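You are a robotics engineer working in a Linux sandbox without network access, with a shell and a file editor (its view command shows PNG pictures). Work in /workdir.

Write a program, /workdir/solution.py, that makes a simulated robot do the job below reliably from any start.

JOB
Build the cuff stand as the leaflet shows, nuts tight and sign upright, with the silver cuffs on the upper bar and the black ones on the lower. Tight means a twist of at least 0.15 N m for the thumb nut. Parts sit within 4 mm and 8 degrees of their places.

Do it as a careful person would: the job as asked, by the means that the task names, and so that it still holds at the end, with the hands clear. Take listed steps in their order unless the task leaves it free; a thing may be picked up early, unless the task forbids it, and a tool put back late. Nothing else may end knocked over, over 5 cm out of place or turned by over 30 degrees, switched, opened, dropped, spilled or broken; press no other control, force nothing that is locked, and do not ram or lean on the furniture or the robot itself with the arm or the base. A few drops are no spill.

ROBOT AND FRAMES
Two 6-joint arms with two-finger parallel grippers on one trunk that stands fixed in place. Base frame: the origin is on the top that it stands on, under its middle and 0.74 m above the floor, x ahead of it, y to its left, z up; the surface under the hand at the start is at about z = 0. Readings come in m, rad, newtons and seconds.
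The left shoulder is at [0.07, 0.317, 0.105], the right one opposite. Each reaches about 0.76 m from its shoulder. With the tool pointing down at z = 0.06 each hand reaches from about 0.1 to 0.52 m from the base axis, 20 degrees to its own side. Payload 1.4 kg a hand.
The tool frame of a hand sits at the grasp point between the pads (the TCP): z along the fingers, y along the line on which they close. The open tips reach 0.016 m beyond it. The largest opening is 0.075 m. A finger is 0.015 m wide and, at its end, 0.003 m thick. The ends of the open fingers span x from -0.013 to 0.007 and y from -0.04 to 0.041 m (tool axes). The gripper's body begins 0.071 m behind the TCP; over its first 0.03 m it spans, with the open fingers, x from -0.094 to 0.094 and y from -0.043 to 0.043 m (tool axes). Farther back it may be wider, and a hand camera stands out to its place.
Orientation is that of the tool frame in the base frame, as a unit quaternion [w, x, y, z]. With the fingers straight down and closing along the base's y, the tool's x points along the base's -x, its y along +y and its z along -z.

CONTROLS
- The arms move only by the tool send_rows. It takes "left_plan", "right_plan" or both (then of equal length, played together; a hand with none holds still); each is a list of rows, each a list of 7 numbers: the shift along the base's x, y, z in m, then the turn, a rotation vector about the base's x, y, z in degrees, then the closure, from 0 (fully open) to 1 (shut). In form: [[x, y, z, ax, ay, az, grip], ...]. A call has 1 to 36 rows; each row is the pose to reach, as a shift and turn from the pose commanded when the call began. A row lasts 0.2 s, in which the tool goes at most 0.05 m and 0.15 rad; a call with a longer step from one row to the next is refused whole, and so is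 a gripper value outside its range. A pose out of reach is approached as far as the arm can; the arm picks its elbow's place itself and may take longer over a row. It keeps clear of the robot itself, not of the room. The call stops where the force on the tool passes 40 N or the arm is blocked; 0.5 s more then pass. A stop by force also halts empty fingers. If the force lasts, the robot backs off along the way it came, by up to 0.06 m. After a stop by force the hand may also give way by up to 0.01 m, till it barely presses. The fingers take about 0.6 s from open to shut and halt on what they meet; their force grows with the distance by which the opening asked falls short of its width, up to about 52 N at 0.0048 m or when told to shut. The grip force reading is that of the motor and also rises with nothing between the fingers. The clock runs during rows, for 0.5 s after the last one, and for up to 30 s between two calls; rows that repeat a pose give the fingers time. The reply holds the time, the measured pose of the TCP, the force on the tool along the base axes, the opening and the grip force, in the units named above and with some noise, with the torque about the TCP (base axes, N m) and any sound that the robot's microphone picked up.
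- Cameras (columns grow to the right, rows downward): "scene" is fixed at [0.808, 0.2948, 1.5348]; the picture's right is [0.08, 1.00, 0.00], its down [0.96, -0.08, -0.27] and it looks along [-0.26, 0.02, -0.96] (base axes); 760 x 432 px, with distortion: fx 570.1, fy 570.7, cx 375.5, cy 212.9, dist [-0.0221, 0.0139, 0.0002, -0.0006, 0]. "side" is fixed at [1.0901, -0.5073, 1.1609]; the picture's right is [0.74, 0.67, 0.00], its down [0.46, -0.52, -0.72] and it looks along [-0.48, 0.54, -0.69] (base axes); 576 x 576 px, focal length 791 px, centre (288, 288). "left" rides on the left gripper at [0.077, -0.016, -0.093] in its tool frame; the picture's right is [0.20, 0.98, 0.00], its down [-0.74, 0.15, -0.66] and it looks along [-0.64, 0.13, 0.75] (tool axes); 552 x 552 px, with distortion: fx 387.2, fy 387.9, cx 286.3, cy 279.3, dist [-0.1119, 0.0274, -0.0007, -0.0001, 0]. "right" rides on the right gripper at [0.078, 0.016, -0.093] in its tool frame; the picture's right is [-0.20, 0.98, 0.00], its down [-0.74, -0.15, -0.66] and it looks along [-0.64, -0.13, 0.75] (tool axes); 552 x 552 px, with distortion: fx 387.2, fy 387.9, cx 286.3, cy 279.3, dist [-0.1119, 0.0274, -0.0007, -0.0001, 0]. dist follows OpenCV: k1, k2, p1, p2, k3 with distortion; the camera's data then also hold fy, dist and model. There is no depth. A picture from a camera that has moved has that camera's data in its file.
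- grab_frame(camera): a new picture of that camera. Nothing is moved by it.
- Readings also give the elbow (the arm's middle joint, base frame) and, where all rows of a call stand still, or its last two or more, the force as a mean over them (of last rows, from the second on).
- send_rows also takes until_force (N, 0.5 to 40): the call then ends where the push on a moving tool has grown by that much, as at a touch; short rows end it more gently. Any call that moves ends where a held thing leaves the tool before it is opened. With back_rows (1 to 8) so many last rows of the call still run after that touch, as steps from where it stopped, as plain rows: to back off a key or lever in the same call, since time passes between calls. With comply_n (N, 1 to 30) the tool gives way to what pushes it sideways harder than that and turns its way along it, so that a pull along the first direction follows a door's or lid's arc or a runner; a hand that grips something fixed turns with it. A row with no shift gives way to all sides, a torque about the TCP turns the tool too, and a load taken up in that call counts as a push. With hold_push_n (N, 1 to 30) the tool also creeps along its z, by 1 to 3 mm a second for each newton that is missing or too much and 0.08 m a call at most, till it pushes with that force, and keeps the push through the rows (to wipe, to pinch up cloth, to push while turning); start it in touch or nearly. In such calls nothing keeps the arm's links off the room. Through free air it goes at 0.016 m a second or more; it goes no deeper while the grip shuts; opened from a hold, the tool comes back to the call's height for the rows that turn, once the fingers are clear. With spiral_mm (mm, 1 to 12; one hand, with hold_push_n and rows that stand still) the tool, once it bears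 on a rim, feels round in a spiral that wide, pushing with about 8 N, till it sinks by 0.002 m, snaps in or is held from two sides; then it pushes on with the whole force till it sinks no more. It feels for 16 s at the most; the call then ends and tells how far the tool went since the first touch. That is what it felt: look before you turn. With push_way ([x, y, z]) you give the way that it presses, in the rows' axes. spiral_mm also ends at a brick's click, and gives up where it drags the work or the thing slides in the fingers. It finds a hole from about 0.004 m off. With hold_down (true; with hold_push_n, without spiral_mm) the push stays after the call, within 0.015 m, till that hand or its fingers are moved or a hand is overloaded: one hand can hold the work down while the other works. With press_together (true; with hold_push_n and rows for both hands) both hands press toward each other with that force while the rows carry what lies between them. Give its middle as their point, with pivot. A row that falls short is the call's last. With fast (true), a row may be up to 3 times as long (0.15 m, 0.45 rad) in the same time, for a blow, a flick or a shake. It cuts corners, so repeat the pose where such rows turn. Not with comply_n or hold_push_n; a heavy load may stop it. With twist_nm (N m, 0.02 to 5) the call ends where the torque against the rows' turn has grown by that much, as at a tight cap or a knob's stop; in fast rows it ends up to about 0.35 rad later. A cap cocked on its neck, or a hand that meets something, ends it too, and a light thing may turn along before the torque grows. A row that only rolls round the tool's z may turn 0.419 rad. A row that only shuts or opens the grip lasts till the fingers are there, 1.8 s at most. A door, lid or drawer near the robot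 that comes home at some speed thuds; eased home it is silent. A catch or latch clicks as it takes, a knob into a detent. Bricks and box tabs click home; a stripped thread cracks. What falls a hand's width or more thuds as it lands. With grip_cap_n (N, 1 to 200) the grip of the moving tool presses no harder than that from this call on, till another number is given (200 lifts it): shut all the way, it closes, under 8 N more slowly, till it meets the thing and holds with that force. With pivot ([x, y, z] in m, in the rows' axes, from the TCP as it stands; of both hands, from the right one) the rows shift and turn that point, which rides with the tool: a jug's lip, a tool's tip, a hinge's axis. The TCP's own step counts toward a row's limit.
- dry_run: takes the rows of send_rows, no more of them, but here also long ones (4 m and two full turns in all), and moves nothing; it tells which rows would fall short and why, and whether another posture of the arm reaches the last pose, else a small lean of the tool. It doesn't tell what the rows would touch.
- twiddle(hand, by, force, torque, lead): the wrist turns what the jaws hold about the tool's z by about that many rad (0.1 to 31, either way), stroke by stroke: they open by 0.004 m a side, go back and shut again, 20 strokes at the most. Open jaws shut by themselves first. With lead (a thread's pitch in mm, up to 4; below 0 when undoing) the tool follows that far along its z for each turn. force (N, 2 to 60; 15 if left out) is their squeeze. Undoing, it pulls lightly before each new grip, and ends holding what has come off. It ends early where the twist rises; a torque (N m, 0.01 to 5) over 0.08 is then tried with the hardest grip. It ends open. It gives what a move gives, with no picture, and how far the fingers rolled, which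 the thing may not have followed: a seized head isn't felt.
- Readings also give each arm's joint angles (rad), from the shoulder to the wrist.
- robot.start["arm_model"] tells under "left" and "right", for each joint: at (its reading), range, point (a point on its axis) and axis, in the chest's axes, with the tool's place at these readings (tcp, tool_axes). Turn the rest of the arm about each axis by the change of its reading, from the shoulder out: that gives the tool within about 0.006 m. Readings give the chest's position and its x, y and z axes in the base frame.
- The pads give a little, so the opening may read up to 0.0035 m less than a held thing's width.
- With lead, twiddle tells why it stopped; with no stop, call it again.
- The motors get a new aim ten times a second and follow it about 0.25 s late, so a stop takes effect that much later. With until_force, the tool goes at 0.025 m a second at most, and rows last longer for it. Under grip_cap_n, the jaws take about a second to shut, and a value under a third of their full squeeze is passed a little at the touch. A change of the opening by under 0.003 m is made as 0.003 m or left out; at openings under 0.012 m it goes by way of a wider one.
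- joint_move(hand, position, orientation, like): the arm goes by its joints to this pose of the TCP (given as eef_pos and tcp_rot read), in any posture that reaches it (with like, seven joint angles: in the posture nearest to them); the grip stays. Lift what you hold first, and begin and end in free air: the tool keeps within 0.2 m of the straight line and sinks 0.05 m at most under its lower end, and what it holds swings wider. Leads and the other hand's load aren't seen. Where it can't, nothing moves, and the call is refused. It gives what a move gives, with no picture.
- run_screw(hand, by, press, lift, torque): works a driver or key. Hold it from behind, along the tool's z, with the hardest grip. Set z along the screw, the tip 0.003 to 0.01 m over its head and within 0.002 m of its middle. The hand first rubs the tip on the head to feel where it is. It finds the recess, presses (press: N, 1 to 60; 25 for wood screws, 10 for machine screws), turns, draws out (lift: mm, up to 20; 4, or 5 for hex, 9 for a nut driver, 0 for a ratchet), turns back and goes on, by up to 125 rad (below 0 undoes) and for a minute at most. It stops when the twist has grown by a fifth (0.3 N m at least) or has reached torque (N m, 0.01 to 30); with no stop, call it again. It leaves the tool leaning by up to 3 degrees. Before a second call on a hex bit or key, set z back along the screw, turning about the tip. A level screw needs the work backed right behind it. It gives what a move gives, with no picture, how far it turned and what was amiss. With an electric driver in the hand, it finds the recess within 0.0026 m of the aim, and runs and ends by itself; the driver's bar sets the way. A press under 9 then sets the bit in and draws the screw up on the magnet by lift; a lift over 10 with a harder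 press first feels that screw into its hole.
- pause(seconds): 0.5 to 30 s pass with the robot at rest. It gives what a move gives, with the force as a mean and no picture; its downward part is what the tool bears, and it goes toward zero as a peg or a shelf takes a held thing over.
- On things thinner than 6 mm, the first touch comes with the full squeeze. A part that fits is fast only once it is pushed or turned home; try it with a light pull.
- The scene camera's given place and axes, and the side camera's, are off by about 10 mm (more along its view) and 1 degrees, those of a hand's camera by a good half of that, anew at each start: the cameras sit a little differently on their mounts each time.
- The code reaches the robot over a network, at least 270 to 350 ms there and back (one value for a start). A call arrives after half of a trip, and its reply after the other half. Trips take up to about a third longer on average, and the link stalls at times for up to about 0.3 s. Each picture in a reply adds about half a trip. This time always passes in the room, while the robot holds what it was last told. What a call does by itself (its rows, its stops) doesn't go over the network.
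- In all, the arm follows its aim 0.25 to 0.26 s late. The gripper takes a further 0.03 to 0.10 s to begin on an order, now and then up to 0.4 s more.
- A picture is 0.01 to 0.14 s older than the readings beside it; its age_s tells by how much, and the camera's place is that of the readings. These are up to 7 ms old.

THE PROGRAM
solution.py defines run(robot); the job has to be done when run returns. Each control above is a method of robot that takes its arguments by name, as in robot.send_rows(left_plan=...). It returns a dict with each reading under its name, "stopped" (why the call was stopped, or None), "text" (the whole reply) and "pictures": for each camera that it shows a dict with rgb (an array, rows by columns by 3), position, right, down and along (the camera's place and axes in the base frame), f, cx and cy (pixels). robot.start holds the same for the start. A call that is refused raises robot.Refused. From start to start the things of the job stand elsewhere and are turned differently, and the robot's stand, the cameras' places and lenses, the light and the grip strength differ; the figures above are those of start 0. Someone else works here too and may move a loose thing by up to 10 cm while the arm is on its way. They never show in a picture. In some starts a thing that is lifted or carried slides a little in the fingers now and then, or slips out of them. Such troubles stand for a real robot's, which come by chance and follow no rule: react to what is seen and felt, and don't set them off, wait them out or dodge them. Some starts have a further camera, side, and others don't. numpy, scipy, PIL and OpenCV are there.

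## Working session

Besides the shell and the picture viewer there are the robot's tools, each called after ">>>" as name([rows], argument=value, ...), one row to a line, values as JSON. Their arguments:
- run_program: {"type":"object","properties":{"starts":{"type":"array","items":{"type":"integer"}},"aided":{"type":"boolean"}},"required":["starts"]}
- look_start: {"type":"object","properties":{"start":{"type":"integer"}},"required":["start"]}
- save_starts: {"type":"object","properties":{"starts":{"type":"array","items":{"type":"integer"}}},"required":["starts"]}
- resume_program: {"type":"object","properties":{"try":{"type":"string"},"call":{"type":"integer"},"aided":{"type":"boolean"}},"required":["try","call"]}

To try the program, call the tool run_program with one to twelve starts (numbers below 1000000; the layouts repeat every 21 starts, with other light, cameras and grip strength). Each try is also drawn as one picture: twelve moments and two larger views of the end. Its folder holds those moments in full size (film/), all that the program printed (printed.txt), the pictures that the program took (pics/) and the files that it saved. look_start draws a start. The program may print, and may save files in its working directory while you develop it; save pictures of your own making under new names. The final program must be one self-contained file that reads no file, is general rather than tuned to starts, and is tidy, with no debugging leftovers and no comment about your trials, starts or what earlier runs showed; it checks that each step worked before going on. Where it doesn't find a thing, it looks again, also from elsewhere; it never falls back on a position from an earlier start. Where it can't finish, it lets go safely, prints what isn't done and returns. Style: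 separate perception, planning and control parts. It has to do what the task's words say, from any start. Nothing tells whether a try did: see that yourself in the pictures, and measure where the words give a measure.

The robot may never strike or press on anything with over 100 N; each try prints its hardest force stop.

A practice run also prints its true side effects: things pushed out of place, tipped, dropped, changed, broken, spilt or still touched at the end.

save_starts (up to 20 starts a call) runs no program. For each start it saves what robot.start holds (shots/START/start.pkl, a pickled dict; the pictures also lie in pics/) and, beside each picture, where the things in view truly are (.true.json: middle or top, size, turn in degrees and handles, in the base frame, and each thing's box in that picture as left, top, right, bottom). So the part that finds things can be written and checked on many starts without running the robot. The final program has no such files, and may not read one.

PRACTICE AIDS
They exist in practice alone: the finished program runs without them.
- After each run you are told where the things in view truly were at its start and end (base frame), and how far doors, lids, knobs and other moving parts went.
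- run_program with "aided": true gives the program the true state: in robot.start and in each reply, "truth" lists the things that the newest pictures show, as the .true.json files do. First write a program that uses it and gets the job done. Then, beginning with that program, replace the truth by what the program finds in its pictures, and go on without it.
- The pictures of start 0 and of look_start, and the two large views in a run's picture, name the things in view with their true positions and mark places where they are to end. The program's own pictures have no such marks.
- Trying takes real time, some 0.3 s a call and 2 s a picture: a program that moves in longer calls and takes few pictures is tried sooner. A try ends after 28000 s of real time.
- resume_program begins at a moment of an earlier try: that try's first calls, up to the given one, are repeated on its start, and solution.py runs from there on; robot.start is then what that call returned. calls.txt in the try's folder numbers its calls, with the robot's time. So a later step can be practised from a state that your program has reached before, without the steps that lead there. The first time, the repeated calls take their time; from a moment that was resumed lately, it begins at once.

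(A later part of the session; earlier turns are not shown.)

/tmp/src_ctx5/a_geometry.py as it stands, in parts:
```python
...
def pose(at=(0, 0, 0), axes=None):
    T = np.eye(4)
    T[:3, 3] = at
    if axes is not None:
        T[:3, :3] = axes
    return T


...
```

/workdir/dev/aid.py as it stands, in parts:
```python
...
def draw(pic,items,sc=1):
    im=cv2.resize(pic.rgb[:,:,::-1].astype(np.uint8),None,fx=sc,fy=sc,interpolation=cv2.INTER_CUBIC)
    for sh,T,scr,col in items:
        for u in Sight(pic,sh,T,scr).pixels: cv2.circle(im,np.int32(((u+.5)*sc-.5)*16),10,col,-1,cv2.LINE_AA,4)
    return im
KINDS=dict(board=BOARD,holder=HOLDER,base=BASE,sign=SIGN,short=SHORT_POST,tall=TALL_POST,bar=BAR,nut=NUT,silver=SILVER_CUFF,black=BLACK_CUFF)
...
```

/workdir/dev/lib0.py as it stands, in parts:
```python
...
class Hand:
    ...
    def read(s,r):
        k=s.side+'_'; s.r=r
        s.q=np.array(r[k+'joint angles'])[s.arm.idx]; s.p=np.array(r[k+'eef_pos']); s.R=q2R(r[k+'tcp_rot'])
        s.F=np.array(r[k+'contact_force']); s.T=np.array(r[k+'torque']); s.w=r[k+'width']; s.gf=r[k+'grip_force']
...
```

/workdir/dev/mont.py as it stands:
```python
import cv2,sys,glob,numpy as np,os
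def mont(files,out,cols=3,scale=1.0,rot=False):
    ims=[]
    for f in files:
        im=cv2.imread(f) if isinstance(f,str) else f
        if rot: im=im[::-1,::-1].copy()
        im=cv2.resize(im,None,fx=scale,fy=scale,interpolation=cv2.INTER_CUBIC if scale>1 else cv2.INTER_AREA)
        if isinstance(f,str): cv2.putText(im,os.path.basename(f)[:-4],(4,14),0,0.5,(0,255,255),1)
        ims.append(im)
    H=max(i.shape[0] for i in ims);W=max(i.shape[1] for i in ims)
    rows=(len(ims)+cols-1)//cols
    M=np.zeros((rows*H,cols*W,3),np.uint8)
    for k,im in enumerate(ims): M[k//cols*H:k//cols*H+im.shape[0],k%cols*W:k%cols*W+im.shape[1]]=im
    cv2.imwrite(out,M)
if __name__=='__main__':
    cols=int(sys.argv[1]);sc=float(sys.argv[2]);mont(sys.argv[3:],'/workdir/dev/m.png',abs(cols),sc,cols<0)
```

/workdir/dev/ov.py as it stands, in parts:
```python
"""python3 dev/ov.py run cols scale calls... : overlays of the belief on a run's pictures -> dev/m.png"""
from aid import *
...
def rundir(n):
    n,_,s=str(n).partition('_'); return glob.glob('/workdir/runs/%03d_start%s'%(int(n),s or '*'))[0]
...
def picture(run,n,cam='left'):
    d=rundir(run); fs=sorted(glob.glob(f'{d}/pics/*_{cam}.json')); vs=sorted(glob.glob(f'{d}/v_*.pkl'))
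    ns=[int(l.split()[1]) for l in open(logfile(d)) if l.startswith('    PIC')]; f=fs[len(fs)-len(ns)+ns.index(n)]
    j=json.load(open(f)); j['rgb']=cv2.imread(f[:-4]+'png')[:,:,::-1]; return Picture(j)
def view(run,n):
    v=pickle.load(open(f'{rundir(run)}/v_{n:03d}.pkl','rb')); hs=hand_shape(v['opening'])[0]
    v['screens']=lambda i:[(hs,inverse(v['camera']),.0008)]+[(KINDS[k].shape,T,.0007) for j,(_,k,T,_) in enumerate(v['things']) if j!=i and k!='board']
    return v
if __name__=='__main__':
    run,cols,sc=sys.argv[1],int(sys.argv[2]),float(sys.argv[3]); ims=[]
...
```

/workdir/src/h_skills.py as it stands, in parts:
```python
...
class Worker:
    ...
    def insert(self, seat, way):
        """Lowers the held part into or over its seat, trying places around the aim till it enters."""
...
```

>>> run_program(starts=[22,23,24,27,28,30,32,34,36,37], aided=true)

```text
start 22: the program ran to its end; ended at 786 s after 374 calls; force stops 0; side effects: none; picture: runs/035_start22/film.png
truly, at the start (base frame, m): stand base middle [0.345, 0.4, 0.022], turned 90.0 degrees; short post middle [0.36, 0.629, 0.019], turned -72.0 degrees; velvet bar middle [0.211, 0.303, 0.027], turned -89.0 degrees; black polish cuff middle [0.525, 0.229, 0.04], turned 14.0 degrees; black polish cuff middle [0.279, 0.044, 0.04], turned 94.0 degrees; tall post middle [0.29, 0.671, 0.019], turned -19.0 degrees; velvet bar middle [0.39, 0.13, 0.032], turned 90.0 degrees; silver cuff middle [0.428, 0.781, 0.04], turned -44.0 degrees; silver cuff middle [0.526, 0.774, 0.04], turned -141.0 degrees; cream sign middle [0.5, 0.47, 0.037], turned 90.0 degrees; thumb nut middle [0.464, 0.307, 0.015], turned -63.0 degrees; thumb nut middle [0.557, 0.135, 0.015], turned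 -125.0 degrees; boxed cuff middle [0.285, -0.295, 0.034], turned 180.0 degrees; green work board middle [0.405, 0.4, 0.005], turned 90.0 degrees; boxed cuff middle [0.285, -0.39, 0.034], turned 180.0 degrees; sign holder middle [0.5, 0.47, 0.016], turned 90.0 degrees
truly, at the end (base frame, m): stand base middle [0.365, 0.385, 0.022], turned -28.0 degrees; short post middle [0.355, 0.365, 0.084], turned 62.0 degrees; velvet bar middle [0.211, 0.303, 0.027], turned -89.0 degrees; black polish cuff middle [0.525, 0.229, 0.04], turned 14.0 degrees; black polish cuff middle [0.275, 0.143, 0.04], turned 94.0 degrees; tall post middle [0.39, 0.431, 0.126], turned -28.0 degrees; velvet bar middle [0.386, 0.143, 0.032], turned 128.0 degrees; silver cuff middle [0.491, 0.143, 0.04], turned -74.0 degrees; silver cuff middle [0.44, 0.519, 0.04], turned 134.0 degrees; cream sign middle [0.335, 0.328, 0.047], turned -28.0 degrees; thumb nut middle [0.328, 0.029, 0.015], turned -33.0 degrees; thumb nut middle [0.557, 0.135, 0.015], turned -125.0 degrees; boxed cuff middle [0.285, -0.295, 0.034], turned 180.0 degrees; boxed cuff middle [0.285, -0.39, 0.034], turned 180.0 degrees
FAILED at lower bar troubles 6 False

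start 23: the program ran to its end; ended at 604 s after 284 calls; force stops 0; side effects: none; picture: runs/035_start23/film.png
truly, at the start (base frame, m): stand base middle [0.286, 0.338, 0.022], turned -72.0 degrees; short post middle [0.31, 0.579, 0.019], turned -71.0 degrees; velvet bar middle [0.19, 0.071, 0.032], turned 114.0 degrees; black polish cuff middle [0.524, -0.009, 0.04], turned -178.0 degrees; black polish cuff middle [0.521, 0.297, 0.04], turned 128.0 degrees; tall post middle [0.24, 0.621, 0.019], turned -13.0 degrees; velvet bar middle [0.342, -0.022, 0.032], turned 115.0 degrees; silver cuff middle [0.452, 0.633, 0.04], turned -101.0 degrees; silver cuff middle [0.377, 0.744, 0.04], turned -114.0 degrees; cream sign middle [0.45, 0.42, 0.037], turned 90.0 degrees; thumb nut middle [0.498, 0.498, 0.015], turned -150.0 degrees; thumb nut middle [0.52, 0.101, 0.015], turned 131.0 degrees; cuff stand leaflet middle [0.036, 0.616, 0.133], turned 93.0 degrees; boxed cuff middle [0.235, -0.345, 0.034], turned 180.0 degrees; boxed cuff middle [0.235, -0.44, 0.034], turned 180.0 degrees; green work board middle [0.355, 0.35, 0.005], turned 90.0 degrees
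truly, at the end (base frame, m): stand base middle [0.363, 0.273, 0.022], turned -50.0 degrees; short post middle [0.346, 0.259, 0.084], turned 40.0 degrees; velvet bar middle [0.19, 0.071, 0.032], turned 114.0 degrees; black polish cuff middle [0.524, -0.009, 0.04], turned -178.0 degrees; black polish cuff middle [0.521, 0.297, 0.04], turned 128.0 degrees; tall post middle [0.403, 0.305, 0.126], turned -50.0 degrees; velvet bar middle [0.313, 0.515, 0.032], turned -142.0 degrees; silver cuff middle [0.452, 0.633, 0.04], turned -101.0 degrees; silver cuff middle [0.377, 0.744, 0.04], turned -114.0 degrees; cream sign middle [0.315, 0.232, 0.048], turned -50.0 degrees; thumb nut middle [0.498, 0.498, 0.015], turned -150.0 degrees; thumb nut middle [0.52, 0.101, 0.015], turned 131.0 degrees; boxed cuff middle [0.235, -0.345, 0.034], turned 180.0 degrees; boxed cuff middle [0.235, -0.44, 0.034], turned 180.0 degrees; sign holder middle [0.45, 0.42, 0.016], turned 90.0 degrees; green work board middle [0.355, 0.35, 0.005], turned 90.0 degrees
FAILED at lower bar troubles 6 False

start 24: the program ran to its end; ended at 721 s after 327 calls; force stops 0; side effects: none; picture: runs/035_start24/film.png
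truly, at the start (base frame, m): stand base middle [0.295, 0.35, 0.022], turned 90.0 degrees; short post middle [0.31, 0.579, 0.019], turned -75.0 degrees; velvet bar middle [0.212, 0.126, 0.032], turned 131.0 degrees; black polish cuff middle [0.457, 0.167, 0.04], turned -151.0 degrees; black polish cuff middle [0.505, 0.332, 0.04], turned -174.0 degrees; tall post middle [0.24, 0.621, 0.019], turned -18.0 degrees; velvet bar middle [0.45, -0.019, 0.032], turned -161.0 degrees; silver cuff middle [0.449, 0.523, 0.04], turned -10.0 degrees; silver cuff middle [0.479, 0.681, 0.04], turned 133.0 degrees; cream sign middle [0.45, 0.42, 0.037], turned 90.0 degrees; thumb nut middle [0.341, 0.101, 0.015], turned -57.0 degrees; thumb nut middle [0.399, 0.247, 0.015], turned 89.0 degrees; green work board middle [0.355, 0.35, 0.005], turned 90.0 degrees; sign holder middle [0.45, 0.42, 0.016], turned 90.0 degrees; boxed cuff middle [0.235, -0.345, 0.034], turned 180.0 degrees; boxed cuff middle [0.235, -0.44, 0.034], turned 180.0 degrees
truly, at the end (base frame, m): stand base middle [0.312, 0.355, 0.022], turned -33.0 degrees; short post middle [0.3, 0.337, 0.084], turned 57.0 degrees; velvet bar middle [0.331, 0.639, 0.032], turned -127.0 degrees; black polish cuff middle [0.457, 0.167, 0.04], turned -152.0 degrees; black polish cuff middle [0.358, 0.198, 0.04], turned 100.0 degrees; tall post middle [0.341, 0.399, 0.126], turned -33.0 degrees; velvet bar middle [0.45, -0.019, 0.032], turned -161.0 degrees; silver cuff middle [0.449, 0.523, 0.04], turned -10.0 degrees; silver cuff middle [0.479, 0.681, 0.04], turned 133.0 degrees; cream sign middle [0.277, 0.303, 0.048], turned -33.0 degrees; thumb nut middle [0.341, 0.101, 0.015], turned -57.0 degrees; thumb nut middle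 [0.361, 0.141, 0.015], turned 55.0 degrees; boxed cuff middle [0.235, -0.345, 0.034], turned 180.0 degrees; boxed cuff middle [0.235, -0.44, 0.034], turned 180.0 degrees
FAILED at lower bar troubles 7 False

start 27: the program ran to its end; ended at 602 s after 287 calls; force stops 0; side effects: none; picture: runs/035_start27/film.png
truly, at the start (base frame, m): stand base middle [0.302, 0.299, 0.022], turned 90.0 degrees; short post middle [0.317, 0.528, 0.019], turned -75.0 degrees; velvet bar middle [0.174, 0.049, 0.028], turned 95.0 degrees; black polish cuff middle [0.503, 0.12, 0.04], turned -110.0 degrees; black polish cuff middle [0.492, -0.028, 0.04], turned -156.0 degrees; tall post middle [0.248, 0.57, 0.019], turned -16.0 degrees; velvet bar middle [0.364, -0.074, 0.032], turned 101.0 degrees; silver cuff middle [0.44, 0.446, 0.04], turned -88.0 degrees; silver cuff middle [0.409, 0.623, 0.04], turned -51.0 degrees; cream sign middle [0.457, 0.369, 0.037], turned 90.0 degrees; thumb nut middle [0.482, 0.056, 0.015], turned -101.0 degrees; thumb nut middle [0.438, 0.063, 0.015], turned 94.0 degrees; cuff stand leaflet middle [0.035, 0.686, 0.133], turned 97.0 degrees; boxed cuff middle [0.235, -0.345, 0.034], turned 180.0 degrees; boxed cuff middle [0.235, -0.44, 0.034], turned 180.0 degrees; sign holder middle [0.457, 0.369, 0.016], turned 90.0 degrees
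truly, at the end (base frame, m): stand base middle [0.346, 0.217, 0.022], turned -153.0 degrees; short post middle [0.336, 0.236, 0.084], turned -63.0 degrees; velvet bar middle [0.174, 0.049, 0.028], turned 95.0 degrees; black polish cuff middle [0.503, 0.12, 0.04], turned -110.0 degrees; black polish cuff middle [0.492, -0.028, 0.04], turned -156.0 degrees; tall post middle [0.369, 0.17, 0.126], turned 27.0 degrees; velvet bar middle [0.367, 0.516, 0.032], turned -147.0 degrees; silver cuff middle [0.44, 0.446, 0.04], turned -88.0 degrees; silver cuff middle [0.409, 0.623, 0.04], turned -51.0 degrees; cream sign middle [0.317, 0.273, 0.048], turned 27.0 degrees; thumb nut middle [0.482, 0.056, 0.015], turned -101.0 degrees; thumb nut middle [0.438, 0.063, 0.015], turned 94.0 degrees; boxed cuff middle [0.235, -0.345, 0.034], turned 180.0 degrees; boxed cuff middle [0.235, -0.44, 0.034], turned 180.0 degrees; sign holder middle [0.457, 0.369, 0.016], turned 90.0 degrees
FAILED at lower bar troubles 6 False

start 28: the program ran to its end; ended at 687 s after 316 calls; force stops 0; side effects: none; picture: runs/035_start28/film.png
truly, at the start (base frame, m): stand base middle [0.256, 0.388, 0.022], turned -77.0 degrees; short post middle [0.26, 0.629, 0.019], turned -73.0 degrees; velvet bar middle [0.174, 0.138, 0.032], turned -94.0 degrees; black polish cuff middle [0.366, 0.172, 0.04], turned 23.0 degrees; black polish cuff middle [0.389, -0.006, 0.04], turned 153.0 degrees; tall post middle [0.19, 0.671, 0.019], turned -15.0 degrees; velvet bar middle [0.29, 0.13, 0.032], turned 90.0 degrees; silver cuff middle [0.469, 0.607, 0.04], turned 21.0 degrees; silver cuff middle [0.366, 0.669, 0.04], turned 99.0 degrees; cream sign middle [0.4, 0.47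, 0.037], turned 90.0 degrees; thumb nut middle [0.484, 0.301, 0.011], turned -5.0 degrees; thumb nut middle [0.3, 0.558, 0.015], turned 23.0 degrees; cuff stand leaflet middle [-0.009, 0.648, 0.133], turned 87.0 degrees; boxed cuff middle [0.185, -0.295, 0.034], turned 180.0 degrees; green work board middle [0.305, 0.4, 0.005], turned 90.0 degrees; boxed cuff middle [0.185, -0.39, 0.034], turned 180.0 degrees
truly, at the end (base frame, m): stand base middle [0.347, 0.344, 0.022], turned -33.0 degrees; short post middle [0.335, 0.326, 0.084], turned -33.0 degrees; velvet bar middle [0.174, 0.138, 0.032], turned -94.0 degrees; black polish cuff middle [0.366, 0.172, 0.04], turned 23.0 degrees; black polish cuff middle [0.389, -0.006, 0.04], turned 153.0 degrees; tall post middle [0.376, 0.388, 0.126], turned -33.0 degrees; velvet bar middle [0.204, 0.632, 0.032], turned -106.0 degrees; silver cuff middle [0.469, 0.607, 0.04], turned 21.0 degrees; silver cuff middle [0.366, 0.669, 0.04], turned 99.0 degrees; cream sign middle [0.314, 0.293, 0.048], turned -33.0 degrees; thumb nut middle [0.298, 0.651, 0.015], turned 46.0 degrees; thumb nut middle [0.3, 0.558, 0.015], turned 23.0 degrees; boxed cuff middle [0.185, -0.295, 0.034], turned 180.0 degrees; boxed cuff middle [0.185, -0.39, 0.034], turned 180.0 degrees
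FAILED at lower bar troubles 6 False

start 30: the program ran to its end; ended at 668 s after 346 calls; force stops 0; side effects: none; picture: runs/035_start30/film.png
truly, at the start (base frame, m): stand base middle [0.296, 0.358, 0.022], turned 90.0 degrees; short post middle [0.31, 0.586, 0.019], turned -71.0 degrees; velvet bar middle [0.164, 0.127, 0.027], turned 93.0 degrees; black polish cuff middle [0.504, 0.212, 0.04], turned 173.0 degrees; black polish cuff middle [0.41, 0.031, 0.04], turned 165.0 degrees; tall post middle [0.24, 0.629, 0.019], turned -18.0 degrees; velvet bar middle [0.343, 0.088, 0.032], turned 90.0 degrees; silver cuff middle [0.418, 0.584, 0.04], turned -121.0 degrees; silver cuff middle [0.306, 0.739, 0.04], turned 162.0 degrees; cream sign middle [0.451, 0.429, 0.037], turned 90.0 degrees; thumb nut middle [0.534, 0.089, 0.012], turned 60.0 degrees; thumb nut middle [0.413, 0.237, 0.015], turned 150.0 degrees; green work board middle [0.356, 0.358, 0.005], turned 90.0 degrees; sign holder middle [0.451, 0.429, 0.016], turned 90.0 degrees; boxed cuff middle [0.235, -0.345, 0.034], turned 180.0 degrees; boxed cuff middle [0.235, -0.44, 0.034], turned 180.0 degrees
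truly, at the end (base frame, m): stand base middle [0.296, 0.358, 0.022], turned 90.0 degrees; short post middle [0.31, 0.586, 0.019], turned -71.0 degrees; velvet bar middle [0.164, 0.127, 0.027], turned 93.0 degrees; black polish cuff middle [0.504, 0.212, 0.04], turned 173.0 degrees; black polish cuff middle [0.41, 0.031, 0.04], turned 165.0 degrees; tall post middle [0.24, 0.629, 0.019], turned -18.0 degrees; velvet bar middle [0.343, 0.088, 0.032], turned 90.0 degrees; silver cuff middle [0.418, 0.584, 0.04], turned -121.0 degrees; silver cuff middle [0.306, 0.739, 0.04], turned 162.0 degrees; cream sign middle [0.451, 0.429, 0.037], turned 90.0 degrees; thumb nut middle [0.534, 0.089, 0.012], turned 60.0 degrees; thumb nut middle [0.413, 0.237, 0.015], turned 150.0 degrees; boxed cuff middle [0.235, -0.345, 0.034], turned 180.0 degrees; boxed cuff middle [0.235, -0.44, 0.034], turned 180.0 degrees
FAILED at finding the parts troubles 6 False

start 32: the program ran to its end; ended at 609 s after 284 calls; force stops 0; side effects: none; picture: runs/035_start32/film.png
truly, at the start (base frame, m): stand base middle [0.306, 0.435, 0.022], turned -1.0 degrees; short post middle [0.31, 0.629, 0.019], turned -74.0 degrees; velvet bar middle [0.195, 0.142, 0.032], turned 103.0 degrees; black polish cuff middle [0.516, 0.181, 0.04], turned 106.0 degrees; black polish cuff middle [0.43, -0.001, 0.04], turned 0.0 degrees; tall post middle [0.24, 0.671, 0.019], turned -22.0 degrees; velvet bar middle [0.346, 0.205, 0.032], turned 87.0 degrees; silver cuff middle [0.467, 0.567, 0.04], turned 149.0 degrees; silver cuff middle [0.421, 0.783, 0.04], turned 60.0 degrees; cream sign middle [0.45, 0.47, 0.037], turned 90.0 degrees; thumb nut middle [0.437, 0.216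, 0.015], turned 147.0 degrees; thumb nut middle [0.404, 0.263, 0.015], turned 22.0 degrees; green work board middle [0.355, 0.4, 0.005], turned 90.0 degrees; boxed cuff middle [0.235, -0.295, 0.034], turned 180.0 degrees; boxed cuff middle [0.235, -0.39, 0.034], turned 180.0 degrees; sign holder middle [0.45, 0.47, 0.016], turned 90.0 degrees
truly, at the end (base frame, m): stand base middle [0.306, 0.435, 0.022], turned -1.0 degrees; short post middle [0.305, 0.413, 0.084], turned 89.0 degrees; velvet bar middle [0.195, 0.142, 0.032], turned 103.0 degrees; black polish cuff middle [0.516, 0.181, 0.04], turned 106.0 degrees; black polish cuff middle [0.43, -0.001, 0.04], turned 0.0 degrees; tall post middle [0.307, 0.487, 0.126], turned -1.0 degrees; velvet bar middle [0.343, 0.145, 0.032], turned 156.0 degrees; silver cuff middle [0.467, 0.567, 0.04], turned 149.0 degrees; silver cuff middle [0.421, 0.783, 0.04], turned 60.0 degrees; cream sign middle [0.305, 0.371, 0.048], turned -1.0 degrees; thumb nut middle [0.437, 0.216, 0.015], turned 147.0 degrees; thumb nut middle [0.404, 0.263, 0.015], turned 22.0 degrees; boxed cuff middle [0.235, -0.295, 0.034], turned 180.0 degrees; boxed cuff middle [0.235, -0.39, 0.034], turned 180.0 degrees
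FAILED at lower bar troubles 6 False

start 34: the program ran to its end; ended at 571 s after 244 calls; force stops 0; side effects: cs bar0 is still touched; picture: runs/035_start34/film.png
truly, at the start (base frame, m): stand base middle [0.348, 0.412, 0.022], turned 91.0 degrees; short post middle [0.361, 0.64, 0.019], turned -73.0 degrees; velvet bar middle [0.336, 0.086, 0.032], turned 90.0 degrees; black polish cuff middle [0.524, 0.191, 0.04], turned -94.0 degrees; black polish cuff middle [0.535, 0.094, 0.04], turned -34.0 degrees; tall post middle [0.29, 0.682, 0.019], turned -15.0 degrees; velvet bar middle [0.396, 0.142, 0.032], turned 91.0 degrees; silver cuff middle [0.423, 0.725, 0.04], turned 158.0 degrees; silver cuff middle [0.473, 0.822, 0.04], turned 37.0 degrees; cream sign middle [0.502, 0.483, 0.037], turned 91.0 degrees; thumb nut middle [0.557, 0.272, 0.015], turned 175.0 degrees; thumb nut middle [0.462, 0.282, 0.015], turned 133.0 degrees; boxed cuff middle [0.285, -0.295, 0.034], turned 180.0 degrees; green work board middle [0.408, 0.412, 0.005], turned 91.0 degrees; boxed cuff middle [0.285, -0.39, 0.034], turned 180.0 degrees; sign holder middle [0.502, 0.483, 0.016], turned 91.0 degrees
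truly, at the end (base frame, m): stand base middle [0.361, 0.395, 0.022], turned -24.0 degrees; short post middle [0.353, 0.375, 0.084], turned 67.0 degrees; velvet bar middle [0.31, 0.066, 0.404], turned 135.0 degrees; black polish cuff middle [0.524, 0.191, 0.04], turned -94.0 degrees; black polish cuff middle [0.535, 0.094, 0.04], turned -34.0 degrees; tall post middle [0.382, 0.443, 0.126], turned -24.0 degrees; velvet bar middle [0.396, 0.142, 0.032], turned 91.0 degrees; silver cuff middle [0.423, 0.725, 0.04], turned 158.0 degrees; silver cuff middle [0.473, 0.822, 0.04], turned 37.0 degrees; cream sign middle [0.336, 0.337, 0.048], turned -24.0 degrees; thumb nut middle [0.557, 0.272, 0.015], turned 175.0 degrees; thumb nut middle [0.462, 0.282, 0.015], turned 133.0 degrees; boxed cuff middle [0.285, -0.295, 0.034], turned 180.0 degrees; boxed cuff middle [0.285, -0.39, 0.034], turned 180.0 degrees
FAILED at lower bar troubles 7 False

start 36: the program ran to its end; ended at 736 s after 336 calls; force stops 0; side effects: none; picture: runs/035_start36/film.png
truly, at the start (base frame, m): stand base middle [0.298, 0.399, 0.022], turned 90.0 degrees; short post middle [0.313, 0.628, 0.019], turned -77.0 degrees; velvet bar middle [0.166, 0.291, 0.027], turned 89.0 degrees; black polish cuff middle [0.525, 0.226, 0.04], turned -111.0 degrees; black polish cuff middle [0.523, 0.138, 0.04], turned 29.0 degrees; tall post middle [0.242, 0.67, 0.019], turned -28.0 degrees; velvet bar middle [0.356, 0.172, 0.032], turned -165.0 degrees; silver cuff middle [0.455, 0.77, 0.04], turned 137.0 degrees; silver cuff middle [0.527, 0.585, 0.04], turned 18.0 degrees; cream sign middle [0.453, 0.47, 0.037], turned 90.0 degrees; thumb nut middle [0.402, 0.266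, 0.015], turned -121.0 degrees; thumb nut middle [0.538, 0.456, 0.011], turned -26.0 degrees; green work board middle [0.358, 0.399, 0.005], turned 90.0 degrees; boxed cuff middle [0.235, -0.295, 0.034], turned 180.0 degrees; boxed cuff middle [0.235, -0.39, 0.034], turned 180.0 degrees; sign holder middle [0.453, 0.47, 0.016], turned 90.0 degrees
truly, at the end (base frame, m): stand base middle [0.324, 0.397, 0.022], turned -28.0 degrees; short post middle [0.313, 0.378, 0.084], turned 62.0 degrees; velvet bar middle [0.32, 0.034, 0.032], turned -173.0 degrees; black polish cuff middle [0.525, 0.226, 0.04], turned -111.0 degrees; black polish cuff middle [0.523, 0.138, 0.04], turned 29.0 degrees; tall post middle [0.348, 0.443, 0.126], turned -28.0 degrees; velvet bar middle [0.354, 0.182, 0.032], turned 158.0 degrees; silver cuff middle [0.455, 0.77, 0.04], turned 137.0 degrees; silver cuff middle [0.527, 0.585, 0.04], turned 18.0 degrees; cream sign middle [0.294, 0.342, 0.048], turned -28.0 degrees; thumb nut middle [0.402, 0.266, 0.015], turned -121.0 degrees; thumb nut middle [0.303, 0.1, 0.015], turned -104.0 degrees; boxed cuff middle [0.235, -0.295, 0.034], turned 180.0 degrees; boxed cuff middle [0.235, -0.39, 0.034], turned 180.0 degrees
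FAILED at lower bar troubles 7 False

start 37: the program ran to its end; ended at 653 s after 296 calls; force stops 0; side effects: none; picture: runs/035_start37/film.png
truly, at the start (base frame, m): stand base middle [0.272, 0.316, 0.022], turned -8.0 degrees; short post middle [0.322, 0.582, 0.019], turned -66.0 degrees; velvet bar middle [0.258, 0.084, 0.032], turned 90.0 degrees; black polish cuff middle [0.504, 0.135, 0.04], turned -179.0 degrees; black polish cuff middle [0.427, 0.101, 0.04], turned -115.0 degrees; tall post middle [0.252, 0.625, 0.019], turned -7.0 degrees; velvet bar middle [0.348, 0.083, 0.032], turned 90.0 degrees; silver cuff middle [0.509, 0.567, 0.04], turned 156.0 degrees; silver cuff middle [0.491, 0.687, 0.04], turned 69.0 degrees; cream sign middle [0.46, 0.422, 0.037], turned 90.0 degrees; thumb nut middle [0.52, 0.005, 0.015], turned -87.0 degrees; thumb nut middle [0.5, 0.208, 0.015], turned 16.0 degrees; green work board middle [0.365, 0.353, 0.005], turned 90.0 degrees; sign holder middle [0.46, 0.422, 0.016], turned 90.0 degrees; boxed cuff middle [0.235, -0.345, 0.034], turned 180.0 degrees; boxed cuff middle [0.235, -0.44, 0.034], turned 180.0 degrees
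truly, at the end (base frame, m): stand base middle [0.35, 0.333, 0.022], turned -33.0 degrees; short post middle [0.338, 0.315, 0.084], turned -33.0 degrees; velvet bar middle [0.314, 0.534, 0.032], turned -137.0 degrees; black polish cuff middle [0.504, 0.135, 0.04], turned -179.0 degrees; black polish cuff middle [0.427, 0.101, 0.04], turned -115.0 degrees; tall post middle [0.378, 0.377, 0.126], turned -33.0 degrees; velvet bar middle [0.348, 0.083, 0.032], turned 90.0 degrees; silver cuff middle [0.509, 0.567, 0.04], turned 156.0 degrees; silver cuff middle [0.491, 0.687, 0.04], turned 69.0 degrees; cream sign middle [0.316, 0.28, 0.048], turned -33.0 degrees; thumb nut middle [0.52, 0.005, 0.015], turned -87.0 degrees; thumb nut middle [0.5, 0.208, 0.015], turned 16.0 degrees; boxed cuff middle [0.235, -0.345, 0.034], turned 180.0 degrees; boxed cuff middle [0.235, -0.44, 0.034], turned 180.0 degrees
FAILED at lower bar troubles 6 False
```

```bash
cd /workdir
for s in 22 23 24 27 28 30 32 34 36 37; do echo "$s: $(grep -E '^a_geometry.Trouble' runs/035_start$s/log.txt | cut -c21-70 | uniq -c | tr -s ' ' | tr '\n' ';') $(grep -c MOVED runs/035_start$s/log.txt)"; done; awk '/STEP lower bar/,/^a_geometry/' runs/035_start23/log.txt | grep -v "^  File\|^    [a-z~]\|see fingers\|see base" | cut -c1-200 | tail -22
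```

```text
22:  6 the short post is not where it was; 0
23:  1 the short post is not where it was; 1 the bar is not where it was; 4 the short post is not where it was; 0
24:  1 the arm was stopped (stopped in row 5 (left hand):; 5 the short post is not where it was; 1 the bar is not where it was; 0
27:  6 the short post is not where it was; 0
28:  6 the short post is not where it was; 0
30:  6 a sign's holder is nowhere to be found; 0
32:  1 the bar is not where it was; 5 the short post is not where it was; 4
34:  1 the arm was stopped (stopped in row 4 (left hand):; 2 the short post is not where it was; 3 the base seems to have been moved; 1 the short post is not where it was; 0
36:  1 the nut is not where it was put; 2 the short post is not where it was; 1 the bar is not where it was; 3 the short post is not where it was; 1
37:  6 the short post is not where it was; 0
==== STEP lower bar
direct 1.176563368107127
     > 25 rows t 347.6 trail [-0.4 -2.4  1.5] [ 0.2 -0.  -0.2 -0.1 -0.1 -0.1] F [-0.8, 0.9, 2.4] T [-0.01, 0.05, -0.07] w 0.0664 0.0
    PIC 164
      see bar True share 0.89 n 271 off [ 0.9 -1.1 -0.1 -0.  -0.1  0.2] sd [1.3 1.2 0.8 0.3 0.2 0.3]
     > 4 rows t 351.6 trail [-0.8 -0.5  0.7] [ 0.1 -0.3  0.3 -0.3 -0.3 -0.3] F [-0.6, 0.3, 1.3] T [0.02, 0.07, -0.05] w 0.0664 0.1
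     > 4 rows t 353.2 trail [ 0.2 -0.2  0.7] [-0.1 -0.2  0.1 -0.2 -0.3 -0.4] F [-0.1, 0.6, 2.5] T [0.05, 0.06, -0.03] w 0.0664 0.0
     > 2 rows t 354.6 trail [ 0.2 -0.1  0.3] [-0.1 -0.1  0.1 -0.1 -0.3 -0.2] F [0.4, -1.2, 2.5] T [-0.01, -0.01, -0.01] w 0.0458 50.2
     > 5 rows t 356.4 trail [ 1.3 -2.4 -3.2] [-0.   0.7 -0.3 -0.4 -0.3 -0.2] F [0.3, 0.1, -4.3] T [-0.07, 0.01, -0.01] w 0.0458 50.0
    PIC 169
      see bar True share 0.89 n 234 off [ 0.5  0.1 -0.3  0.2 -0.   0.3] sd [1.1 0.5 0.9 1.  0.6 1. ]
     > 17 rows t 362.1 trail [ 1.8  0.6 -0.3] [ 0.1 -0.   0.2 -0.6  0.5  0.3] F [-4.7, -0.6, -6.1] T [0.01, -0.09, 0.05] w 0.0458 49.6
    PIC 172
      see short post False share 0.00 n 0 off [0. 0. 0. 0. 0. 0.] sd [1.  1.1 0.5 1.1 1.  1.7]
      see bar True share 0.86 n 236 off [-0.2  0.  -0.  -0.2 -0.   0.1] sd [0.6 0.3 0.5 0.7 0.5 0.6]
lower bar: the short post is not where it was
Traceback (most recent call last):
a_geometry.Trouble: the short post is not where it was
```

```bash
cd /workdir && python3 - <<'EOF'
import sys; sys.path.insert(0,'dev')
from ov import *
ims=[]
for s in (22,23,27,34):
    L=open(f'runs/035_start{s}/log.txt').read().split('\n'); i=next(k for k,l in enumerate(L) if 'see short post False' in l and k>L.index('==== STEP lower bar')); n=int(next(l for l in L[i::-1] if 'PIC' in l).split()[1]); print(s,n,L[i][:60])
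    run=f'35_{s}'; v=view(run,n)
    ims.append(draw(picture(run,n),[(KINDS[k].shape,T,v['screens'](i),{True:(0,255,0),False:(0,0,255),None:(255,200,0)}[None if r is None else bool(r)]) for i,(_,k,T,r) in enumerate(v['things']) if k!='board'],.7))
mont(ims,'dev/m.png',4)
EOF
grep -n "def insert" -A32 old/src_ctx5/h_skills.py | head -60
```

```text
22 246       see short post False share 0.00 n 0 off [0. 0. 0. 0. 0
23 172       see short post False share 0.00 n 0 off [0. 0. 0. 0. 0
27 157       see short post False share 0.00 n 0 off [0. 0. 0. 0. 0
34 174       see short post False share 0.00 n 0 off [0. 0. 0. 0. 0
137:    def insert(self, seat, way):
138-        """Lowers the held part into or over its seat, trying places around the aim till it enters."""
139-        belief, hand = self.belief, self.hand
140-        above, near, _, home = way[:4]
141-        probe = min(0.006, near[2, 3] - home[2, 3] - 0.002)
142-
143-        def tool(place, lower=0.0):
144-            return self.tool_for(belief.where(seat) @ shift(z=-lower) @ place)
145-
146-        self.travel(hand.posture_for(tool(above)))
147-        self.check_hold(seat)
148-        across = unit((inverse(belief.where(seat)) @ hand.T)[:3, 1] * [1, 1, 0])
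149-        for ahead, aside in PROBES:
150-            off = pose((ahead * np.cross(Z, across) + aside * across) * 2 * MM)
151-            hand.settle(tool(off @ near))
152-            self.check_hold(seat)
153-            print('near', ahead, aside, self.shortfall(seat, off @ near) * 1000)  # dev
154-            hand.line(tool(off @ near, 0.003 + probe), pace=0.1)
155-            short = self.shortfall(seat, shift(z=-0.003 - probe) @ near)
156-            print('entered', short * 1000)  # dev
157-            if short[2] < probe / 2:
158-                hand.line(tool(off @ home, 0.003), pace=0.2)
159-                print('home', self.shortfall(seat, home) * 1000)  # dev
160-                self.check_hold(seat)
161-                print('home', self.shortfall(seat, home) * 1000)  # dev
162-                if self.shortfall(seat, home)[2] < 0.002:
163-                    hand.line(tool(off @ home, 0.001))
164-                    return
165-            hand.line(tool(off @ near, -0.002))
166-        raise Trouble(f'the {self.held.name} does not go in')
167-
168-    def slide_on(self, bar, way):
169-        """Slides the held cuff over the end of a bar to its place, and lowers it till it hangs."""
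```

View /workdir/dev/m.png

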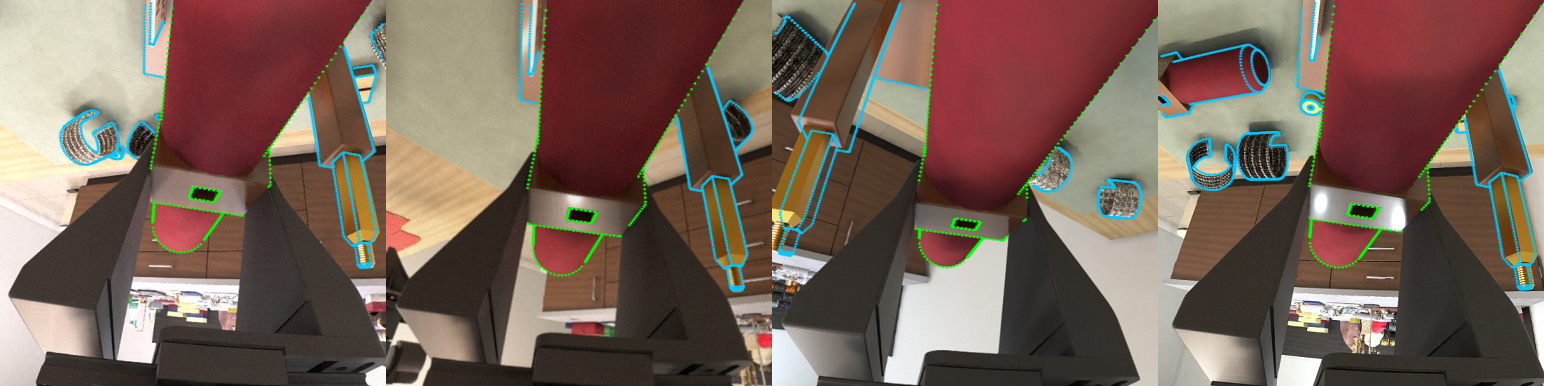

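```bash
cd /workdir && cat > dev/tr.sh <<'EOF'
#!/bin/bash
# dev/tr.sh run_start pattern nlines [occurrence]: the log lines before a trouble
f=$(ls -d /workdir/runs/0*${1%_*}_start${1#*_})/log.txt
grep -v "^  File\|^    [a-z~(]\|see fingers\|^Traceback\|^a_geo\|^      *[~^]" $f | awk -v p="$2" -v n=$3 -v o=${4:-1} '{L[NR]=$0} $0~p{c++; if(c==o){for(i=NR-n;i<=NR;i++)print L[i]; exit}}' | sed -E 's/ +/ /g; s/None share/sh/; s/share/sh/; s/; the commanded pose.*//; s/trail //' | cut -c1-${W:-190}
EOF
chmod +x dev/tr.sh; dev/tr.sh 35_24 "arm was stopped" 5; echo; dev/tr.sh 35_34 "arm was stopped" 5; echo; dev/tr.sh 35_23 ": the bar is not" 5;  echo; dev/tr.sh 35_32 ": the bar is not" 5; echo; dev/tr.sh 35_36 ": the nut is not" 6; grep -h MOVED runs/035_start3[26]/log.txt
```

```text
 > 4 rows t 372.3 [ 0. -1.7 -1.7] [ 0.1 0.1 0.2 -0. -0.2 0.4] F [6.1, 3.2, -0.6] T [-0.04, -0.04, 0.05] w 0.0403 0.0
 > 2 rows t 373.6 [-0.2 -0.2 -1. ] [-0.1 -0. 0.2 -0.2 -0.2 0. ] F [-0.5, -1.6, -2.2] T [-0.08, -0.04, 0.05] w 0.0403 0.1
 > 4 rows t 375.3 [0.1 0.5 1.2] [-0.2 -0.2 -0.2 0.1 -0.3 0. ] F [0.8, -1.2, 1.7] T [-0.05, -0.06, 0.05] w 0.0403 0.0
 > 2 rows t 376.7 [0. 0.1 0.7] [-0. -0.2 0. -0. -0.1 -0.1] F [0.7, 1.3, 1.3] T [-0.22, -0.17, 0.02] w 0.0194 49.7
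 > 5 rows t 378.6 [-0.6 0.6 -0.9] [-0.2 -0.1 0.3 -0.5 -0.1 -0.4] F [0.3, -0.5, -2.8] T [-0.02, -0.06, 0.02] w 0.0 35.9 stopped in row 5 (left hand): the held thing left the tool
tall post: the arm was stopped (stopped in row 5 (left hand): the held thing left the tool

 > 24 rows t 302.0 [-1.6 0.2 1.3] [-0. -0.3 0.3 -0.1 0.5 0.4] F [-4.6, -6.4, -2.7] T [0.12, 0.01, 0.05] w 0.0191 50.5
 PIC 125
 see base True sh 0.92 n 115 off [ 0.9 -0. 0.2 0. -0. -0.1] sd [0.9 1. 0.8 0.2 0.2 0.2]
 see tall post True sh 0.87 n 265 off [-0.2 0.1 -0.1 -0.1 0. -0. ] sd [0.6 0.3 0.5 0.3 0.5 0.3]
 > 4 rows t 307.0 [-4.1 0.3 9.1] [ 0.1 -1. -0.4 1.1 1.4 0.5] F [-0.9, -0.4, 3.3] T [0.0, 0.04, -0.01] w 0.0 36.7 stopped in row 4 (left hand): the held thing left the tool
tall post: the arm was stopped (stopped in row 4 (left hand): the held thing left the tool

direct 1.1651079914780054
 > 18 rows t 396.5 [-0.6 -1.8 0. ] [ 0.2 -0.5 0.5 -0.2 0.1 -0.1] F [-0.8, 1.0, 2.1] T [-0.03, 0.03, -0.07] w 0.0658 0.0
 PIC 187
 see (tight) sh 0.14 n 277 off [-0.1 -0.5 0.1 -0. 0. 0. ] 
 see bar False sh 0.22 n 292 off [ -3.9 9.2 28.4 0.4 3. -10.7] sd [1.1 0.9 0.6 0.3 0.2 0.2]
lower bar: the bar is not where it was

==== STEP lower bar
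direct 1.0218724547035032
 > 23 rows t 326.9 [ 0.8 -0.2 1.8] [-0.1 -0.2 -0.2 0. -0.2 0.2] F [-0.5, -0.2, 2.2] T [-0.02, 0.02, 0.04] w 0.0664 0.1
 PIC 146
 see bar False sh 0.07 n 281 off [ 0. -0.1 0. -0. -0. -0. ] sd [0.8 1. 0.5 0.3 0.2 0.2]
lower bar: the bar is not where it was

 > 4 rows t 201.4 [-0.2 0.3 0.6] [ 0.1 -0.2 0. 0.1 0.2 0.3] F [0.9, 0.1, 1.8] T [0.1, 0.06, -0.01] w 0.0224 29.9
 > 3 rows t 202.9 [-0.1 -0.6 1.1] [ 0.2 -0.4 0.1 -0.2 0.3 0.4] F [0.5, 1.8, 4.6] T [0.07, 0.1, -0.04] w 0.0224 29.7
 > 2 rows t 204.2 [ 2.1 -0.4 1.2] [-0. -0. -0.2 -0.1 0.2 -0.2] F [0.7, 0.5, 2.8] T [0.05, 0.11, 0.06] w 0.0326 0.1
 > 5 rows t 206.1 [ 0.8 0.3 -1. ] [-0.1 0. 0.3 -0.6 0. 0.2] F [0.2, -1.8, -3.3] T [0.01, -0.04, 0.07] w 0.0326 0.0
 PIC 72
 see nut False sh 0.00 n 0 off [0. 0. 0. 0. 0. 0.] sd [3.1 3.2 0.9 0.4 0.4 3. ]
making room: the nut is not where it was put
   MOVED? sign's holder 0.31 0.25 [25.  0.]
   MOVED? sign's holder 0.36 0.33 [ 0.  27.5]
   MOVED? sign's holder 0.33 0.34 [ 9.47 18.66]
   MOVED? sign's holder 0.33 0.34 [10.78 -9.74]
   MOVED? sign's holder 0.33 0.28 [22.5  0. ]
```

```bash
cd /workdir
awk '/left the tool/{f=1} f' runs/035_start34/log.txt | grep -E "PIC|find|see tall|^direct|^detour|^entered|^home|CHECKP" | head -24 | sed -E 's/ +/ /g' | cut -c1-90 | tr '\n' '|'; python3 - <<'EOF'
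import sys; sys.path.insert(0,'/workdir/dev')
from ov import *
ims=[]
L=open('/workdir/runs/035_start34/log.txt').read().split('\n'); i=next(k for k,l in enumerate(L) if 'left the tool' in l); ns=[int(l.split()[1]) for l in L[i:] if 'PIC' in l][:2]
for run,n in [('35_34',ns[0]),('35_34',ns[1]),('35_23',187),('35_32',146)]:
    v=view(run,n)
    ims.append(draw(picture(run,n),[(KINDS[k].shape,T,v['screens'](i),{True:(0,255,0),False:(0,0,255),None:(255,200,0)}[None if r is None else bool(r)]) for i,(_,k,T,r) in enumerate(v['things']) if k!='board'],.7))
mont(ims,'/workdir/dev/m.png',4)
EOF
echo; dev/tr.sh 35_23 ": the bar is not" 22 | head -15 | cut -c1-150
```

```text
 PIC 130| find tall post 0.90 [0.26 0.65] -40| PIC 133| see tall post True share 0.94 n 293 off [ 0. 2.9 -0. 1.4 0. -0. ] sd [0.7 4.6 4.7 4. 0.3 |direct 2.2210956866419416| PIC 136| see tall post True share 0.90 n 399 off [-0.6 0. -0.9 -0.1 0. 0.1] sd [0.8 0.9 0.9 0.2 0.| PIC 142| see tall post True share 0.94 n 168 off [-0.4 0. -0.4 -0. 0.3 -0.1] sd [0.9 0.8 0.9 1. 0.| PIC 145| see tall post True share 0.82 n 171 off [-0.1 0. -0. -0. 0. -0. ] sd [0.7 0.3 0.4 0.3 0.5| PIC 149| see tall post True share 0.84 n 171 off [-0.1 0. -0. -0. 0. -0. ] sd [0.6 0.2 0.3 0.2 0.5| PIC 151| see tall post True share 0.85 n 171 off [-0. 0. -0. -0. 0. -0.] sd [0.6 0.2 0.3 0.2 0.5 0| PIC 154| see tall post True share 0.81 n 171 off [-0. 0. 0. -0. 0. -0.] sd [0.5 0.2 0.3 0.2 0.5 0.|entered 0.0 0.0 [-0.03 -0.45 0.15]| PIC 158| see tall post True share 0.89 n 81 off [ 0. -0. -0. -0. -0. 0.] sd [0.5 0.2 0.3 0.2 0.5 0|home [ 0.82 0.33 -0.08]| PIC 162| see tall post True share 0.93 n 231 off [-0.1 0.2 -0. -0.1 0.3 -0.5] sd [0.5 0.4 0.3 2. 2|== CHECKPOINT tall post call 163 t 373.7 cpu 111|
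 see short post False sh 0.00 n 0 off [0. 0. 0. 0. 0. 0.] sd [1. 1.1 0.5 1.1 1. 1.7]
 see bar True sh 0.86 n 236 off [-0.2 0. -0. -0.2 -0. 0.1] sd [0.6 0.3 0.5 0.7 0.5 0.6]
lower bar: the short post is not where it was
 > 1 rows t 365.6 [ 1.8 0.7 -0.2] [ 0. -0. 0.1 -0.5 0.4 0.3] F [-3.2, -0.6, -3.5] T [0.06, -0.07, 0.05] w 0.0458 50.0
 > 33 rows t 373.6 [-0.5 -1.1 1.3] [-0. -0.4 0.2 0.1 -0.3 -0.4] F [-1.0, 0.4, 1.1] T [-0.1, 0.03, -0.06] w 0.0458 50.3
 PIC 176
 see bar True sh 0.89 n 233 off [ 0.2 0. -0. 0.2 0.1 0.1] sd [0.5 0.2 0.4 0.5 0.5 0.5]
 > 4 rows t 377.5 [-0.1 -1.1 1.1] [-0. -0.4 0.2 0.1 -0.3 -0.1] F [0.1, 0.2, 0.1] T [-0.06, 0.01, -0.04] w 0.0458 49.6
 > 2 rows t 378.7 [ 0.3 -1. -0.6] [ 0.1 -0.1 0.3 -0.2 -0.1 -0. ] F [-1.8, -0.3, -0.2] T [-0.05, 0.08, -0.04] w 0.0458 50.1
 > 3 rows t 380.2 [-0.4 -0.4 0.7] [-0.1 -0.2 0.1 0.1 -0.3 -0.2] F [1.0, -0.3, 5.2] T [-0.07, 0.23, 0.04] w 0.0458 50.3
 > 2 rows t 381.4 [ 0.4 0.1 -1.9] [ 0.1 0.3 0.2 -0.4 0.2 0.2] F [-2.5, -2.2, -0.1] T [0.01, -0.03, -0.01] w 0.0547 0.0
 > 5 rows t 383.2 [ 1. -0.1 -2. ] [ 0.2 0.3 0.2 -0.4 0.1 0.1] F [-2.4, -1.7, -2.6] T [0.06, -0.15, -0.05] w 0.0547 0.0
 PIC 182
 see bar True sh 0.87 n 269 off [-0.7 1.3 0.2 0.1 0.1 -0.3] sd [3.1 3. 0.6 0.3 0.4 3. ]
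 > 21 rows t 390.1 [-0.3 0.3 0.8] [ 0.1 -0.6 0.3 -0.4 0.3 0.5] F [-0.5, -2.1, 0.2] T [0.1, -0.01, 0.11] w 0.0547 0.0Traceback (most recent call last):
  File "<stdin>", line 6, in <module>
  File "/workdir/dev/ov.py", line 13, in view
    v=pickle.load(open(f'{rundir(run)}/v_{n:03d}.pkl','rb')); hs=hand_shape(v['opening'])[0]
                  ~~~~^^^^^^^^^^^^^^^^^^^^^^^^^^^^^^^^^^^^^
FileNotFoundError: [Errno 2] No such file or directory: '/workdir/runs/035_start34/v_130.pkl'
```

View /workdir/dev/m.png

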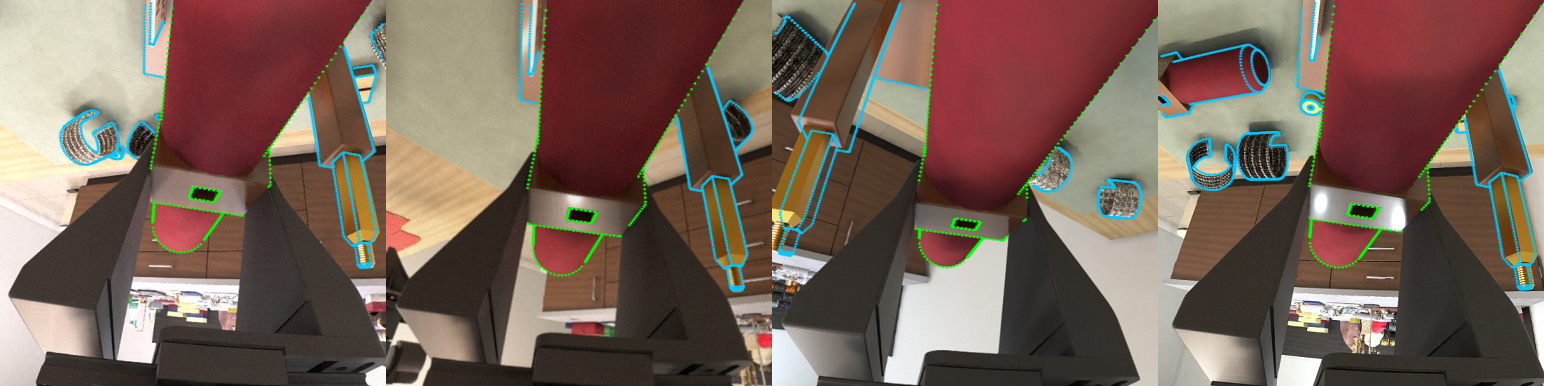

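```bash
cd /workdir && cat >> dev/ov.py <<'EOF'
EOF
python3 - <<'EOF'
p='/workdir/dev/ov.py'; s=open(p).read()
s=s[:s.index("if __name__")]+'''def shown(run,n,sc):
    if not os.path.exists(f'{rundir(run)}/v_{n:03d}.pkl'): im=draw(picture(run,n),[],sc)
    else:
        v=view(run,n); im=draw(picture(run,n),[(KINDS[k].shape,T,v['screens'](i),{True:(0,255,0),False:(0,0,255),None:(255,200,0)}[None if r is None else bool(r)]) for i,(_,k,T,r) in enumerate(v['things']) if k!='board'],sc)
    cv2.putText(im,f'{run}:{n}',(4,14),0,.5,(0,255,255),1); return im
if __name__=='__main__':
    run,cols,sc=sys.argv[1],int(sys.argv[2]),float(sys.argv[3])
    mont([shown(*(a.split(':')[0],int(a.split(':')[1])) if ':' in a else (run,int(a)),sc) for a in sys.argv[4:]],'/workdir/dev/m.png',cols)
'''
open(p,'w').write(s)
EOF
python3 dev/ov.py 35_23 3 .7 182 187 35_32:146; grep -n -A9 "PIC 146" runs/035_start32/log.txt | grep -c . ; awk '/PIC 146/{f=1} f' runs/035_start32/log.txt | grep -E "find|see bar" | head -5 | cut -c1-100;  awk '/PIC 187/{f=1} f' runs/035_start23/log.txt | grep -E "find|see bar" | head -5 | cut -c1-100
```

```text
10
      see bar False share 0.07 n 281 off [ 0.  -0.1  0.  -0.  -0.  -0. ] sd [0.8 1.  0.5 0.3 0.2 0.2
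      see bar True share 0.89 n 265 off [-13.1  74.5   0.3   0.2   0.1   0.3] sd [12.  12.   0.5  0.
      see bar True share 0.90 n 281 off [-0.2  0.3 -0.   0.   0.1 -0.2] sd [1.1 1.1 0.5 0.3 0.2 0.3]
      see bar True share 0.93 n 240 off [ 0.7 -0.  -0.6 -0.2  0.1  0. ] sd [0.9 0.5 0.7 1.  0.6 1. ]
      see bar True share 0.90 n 240 off [ 0.1 -0.  -0.1  0.2  0.1  0. ] sd [0.6 0.3 0.4 0.6 0.5 0.6]
      see bar False share 0.22 n 292 off [ -3.9   9.2  28.4   0.4   3.  -10.7] sd [1.1 0.9 0.6 0.3 0
      see bar True share 0.91 n 265 off [20.5 68.3  0.2  0.   0.1  0.2] sd [12.1 12.   0.6  0.3  0.2
      see bar True share 0.91 n 277 off [ 0.6 -0.1 -0.   0.   0.1 -0.1] sd [1.2 1.  0.5 0.3 0.2 0.3]
      see bar True share 0.90 n 238 off [ 1.  -0.   0.1  0.1 -0.  -0.1] sd [1.1 0.5 0.7 1.  0.6 1. ]
      see bar True share 0.86 n 241 off [ 0.   0.   0.2 -0.3 -0.  -0. ] sd [0.6 0.3 0.4 0.6 0.5 0.6]
```

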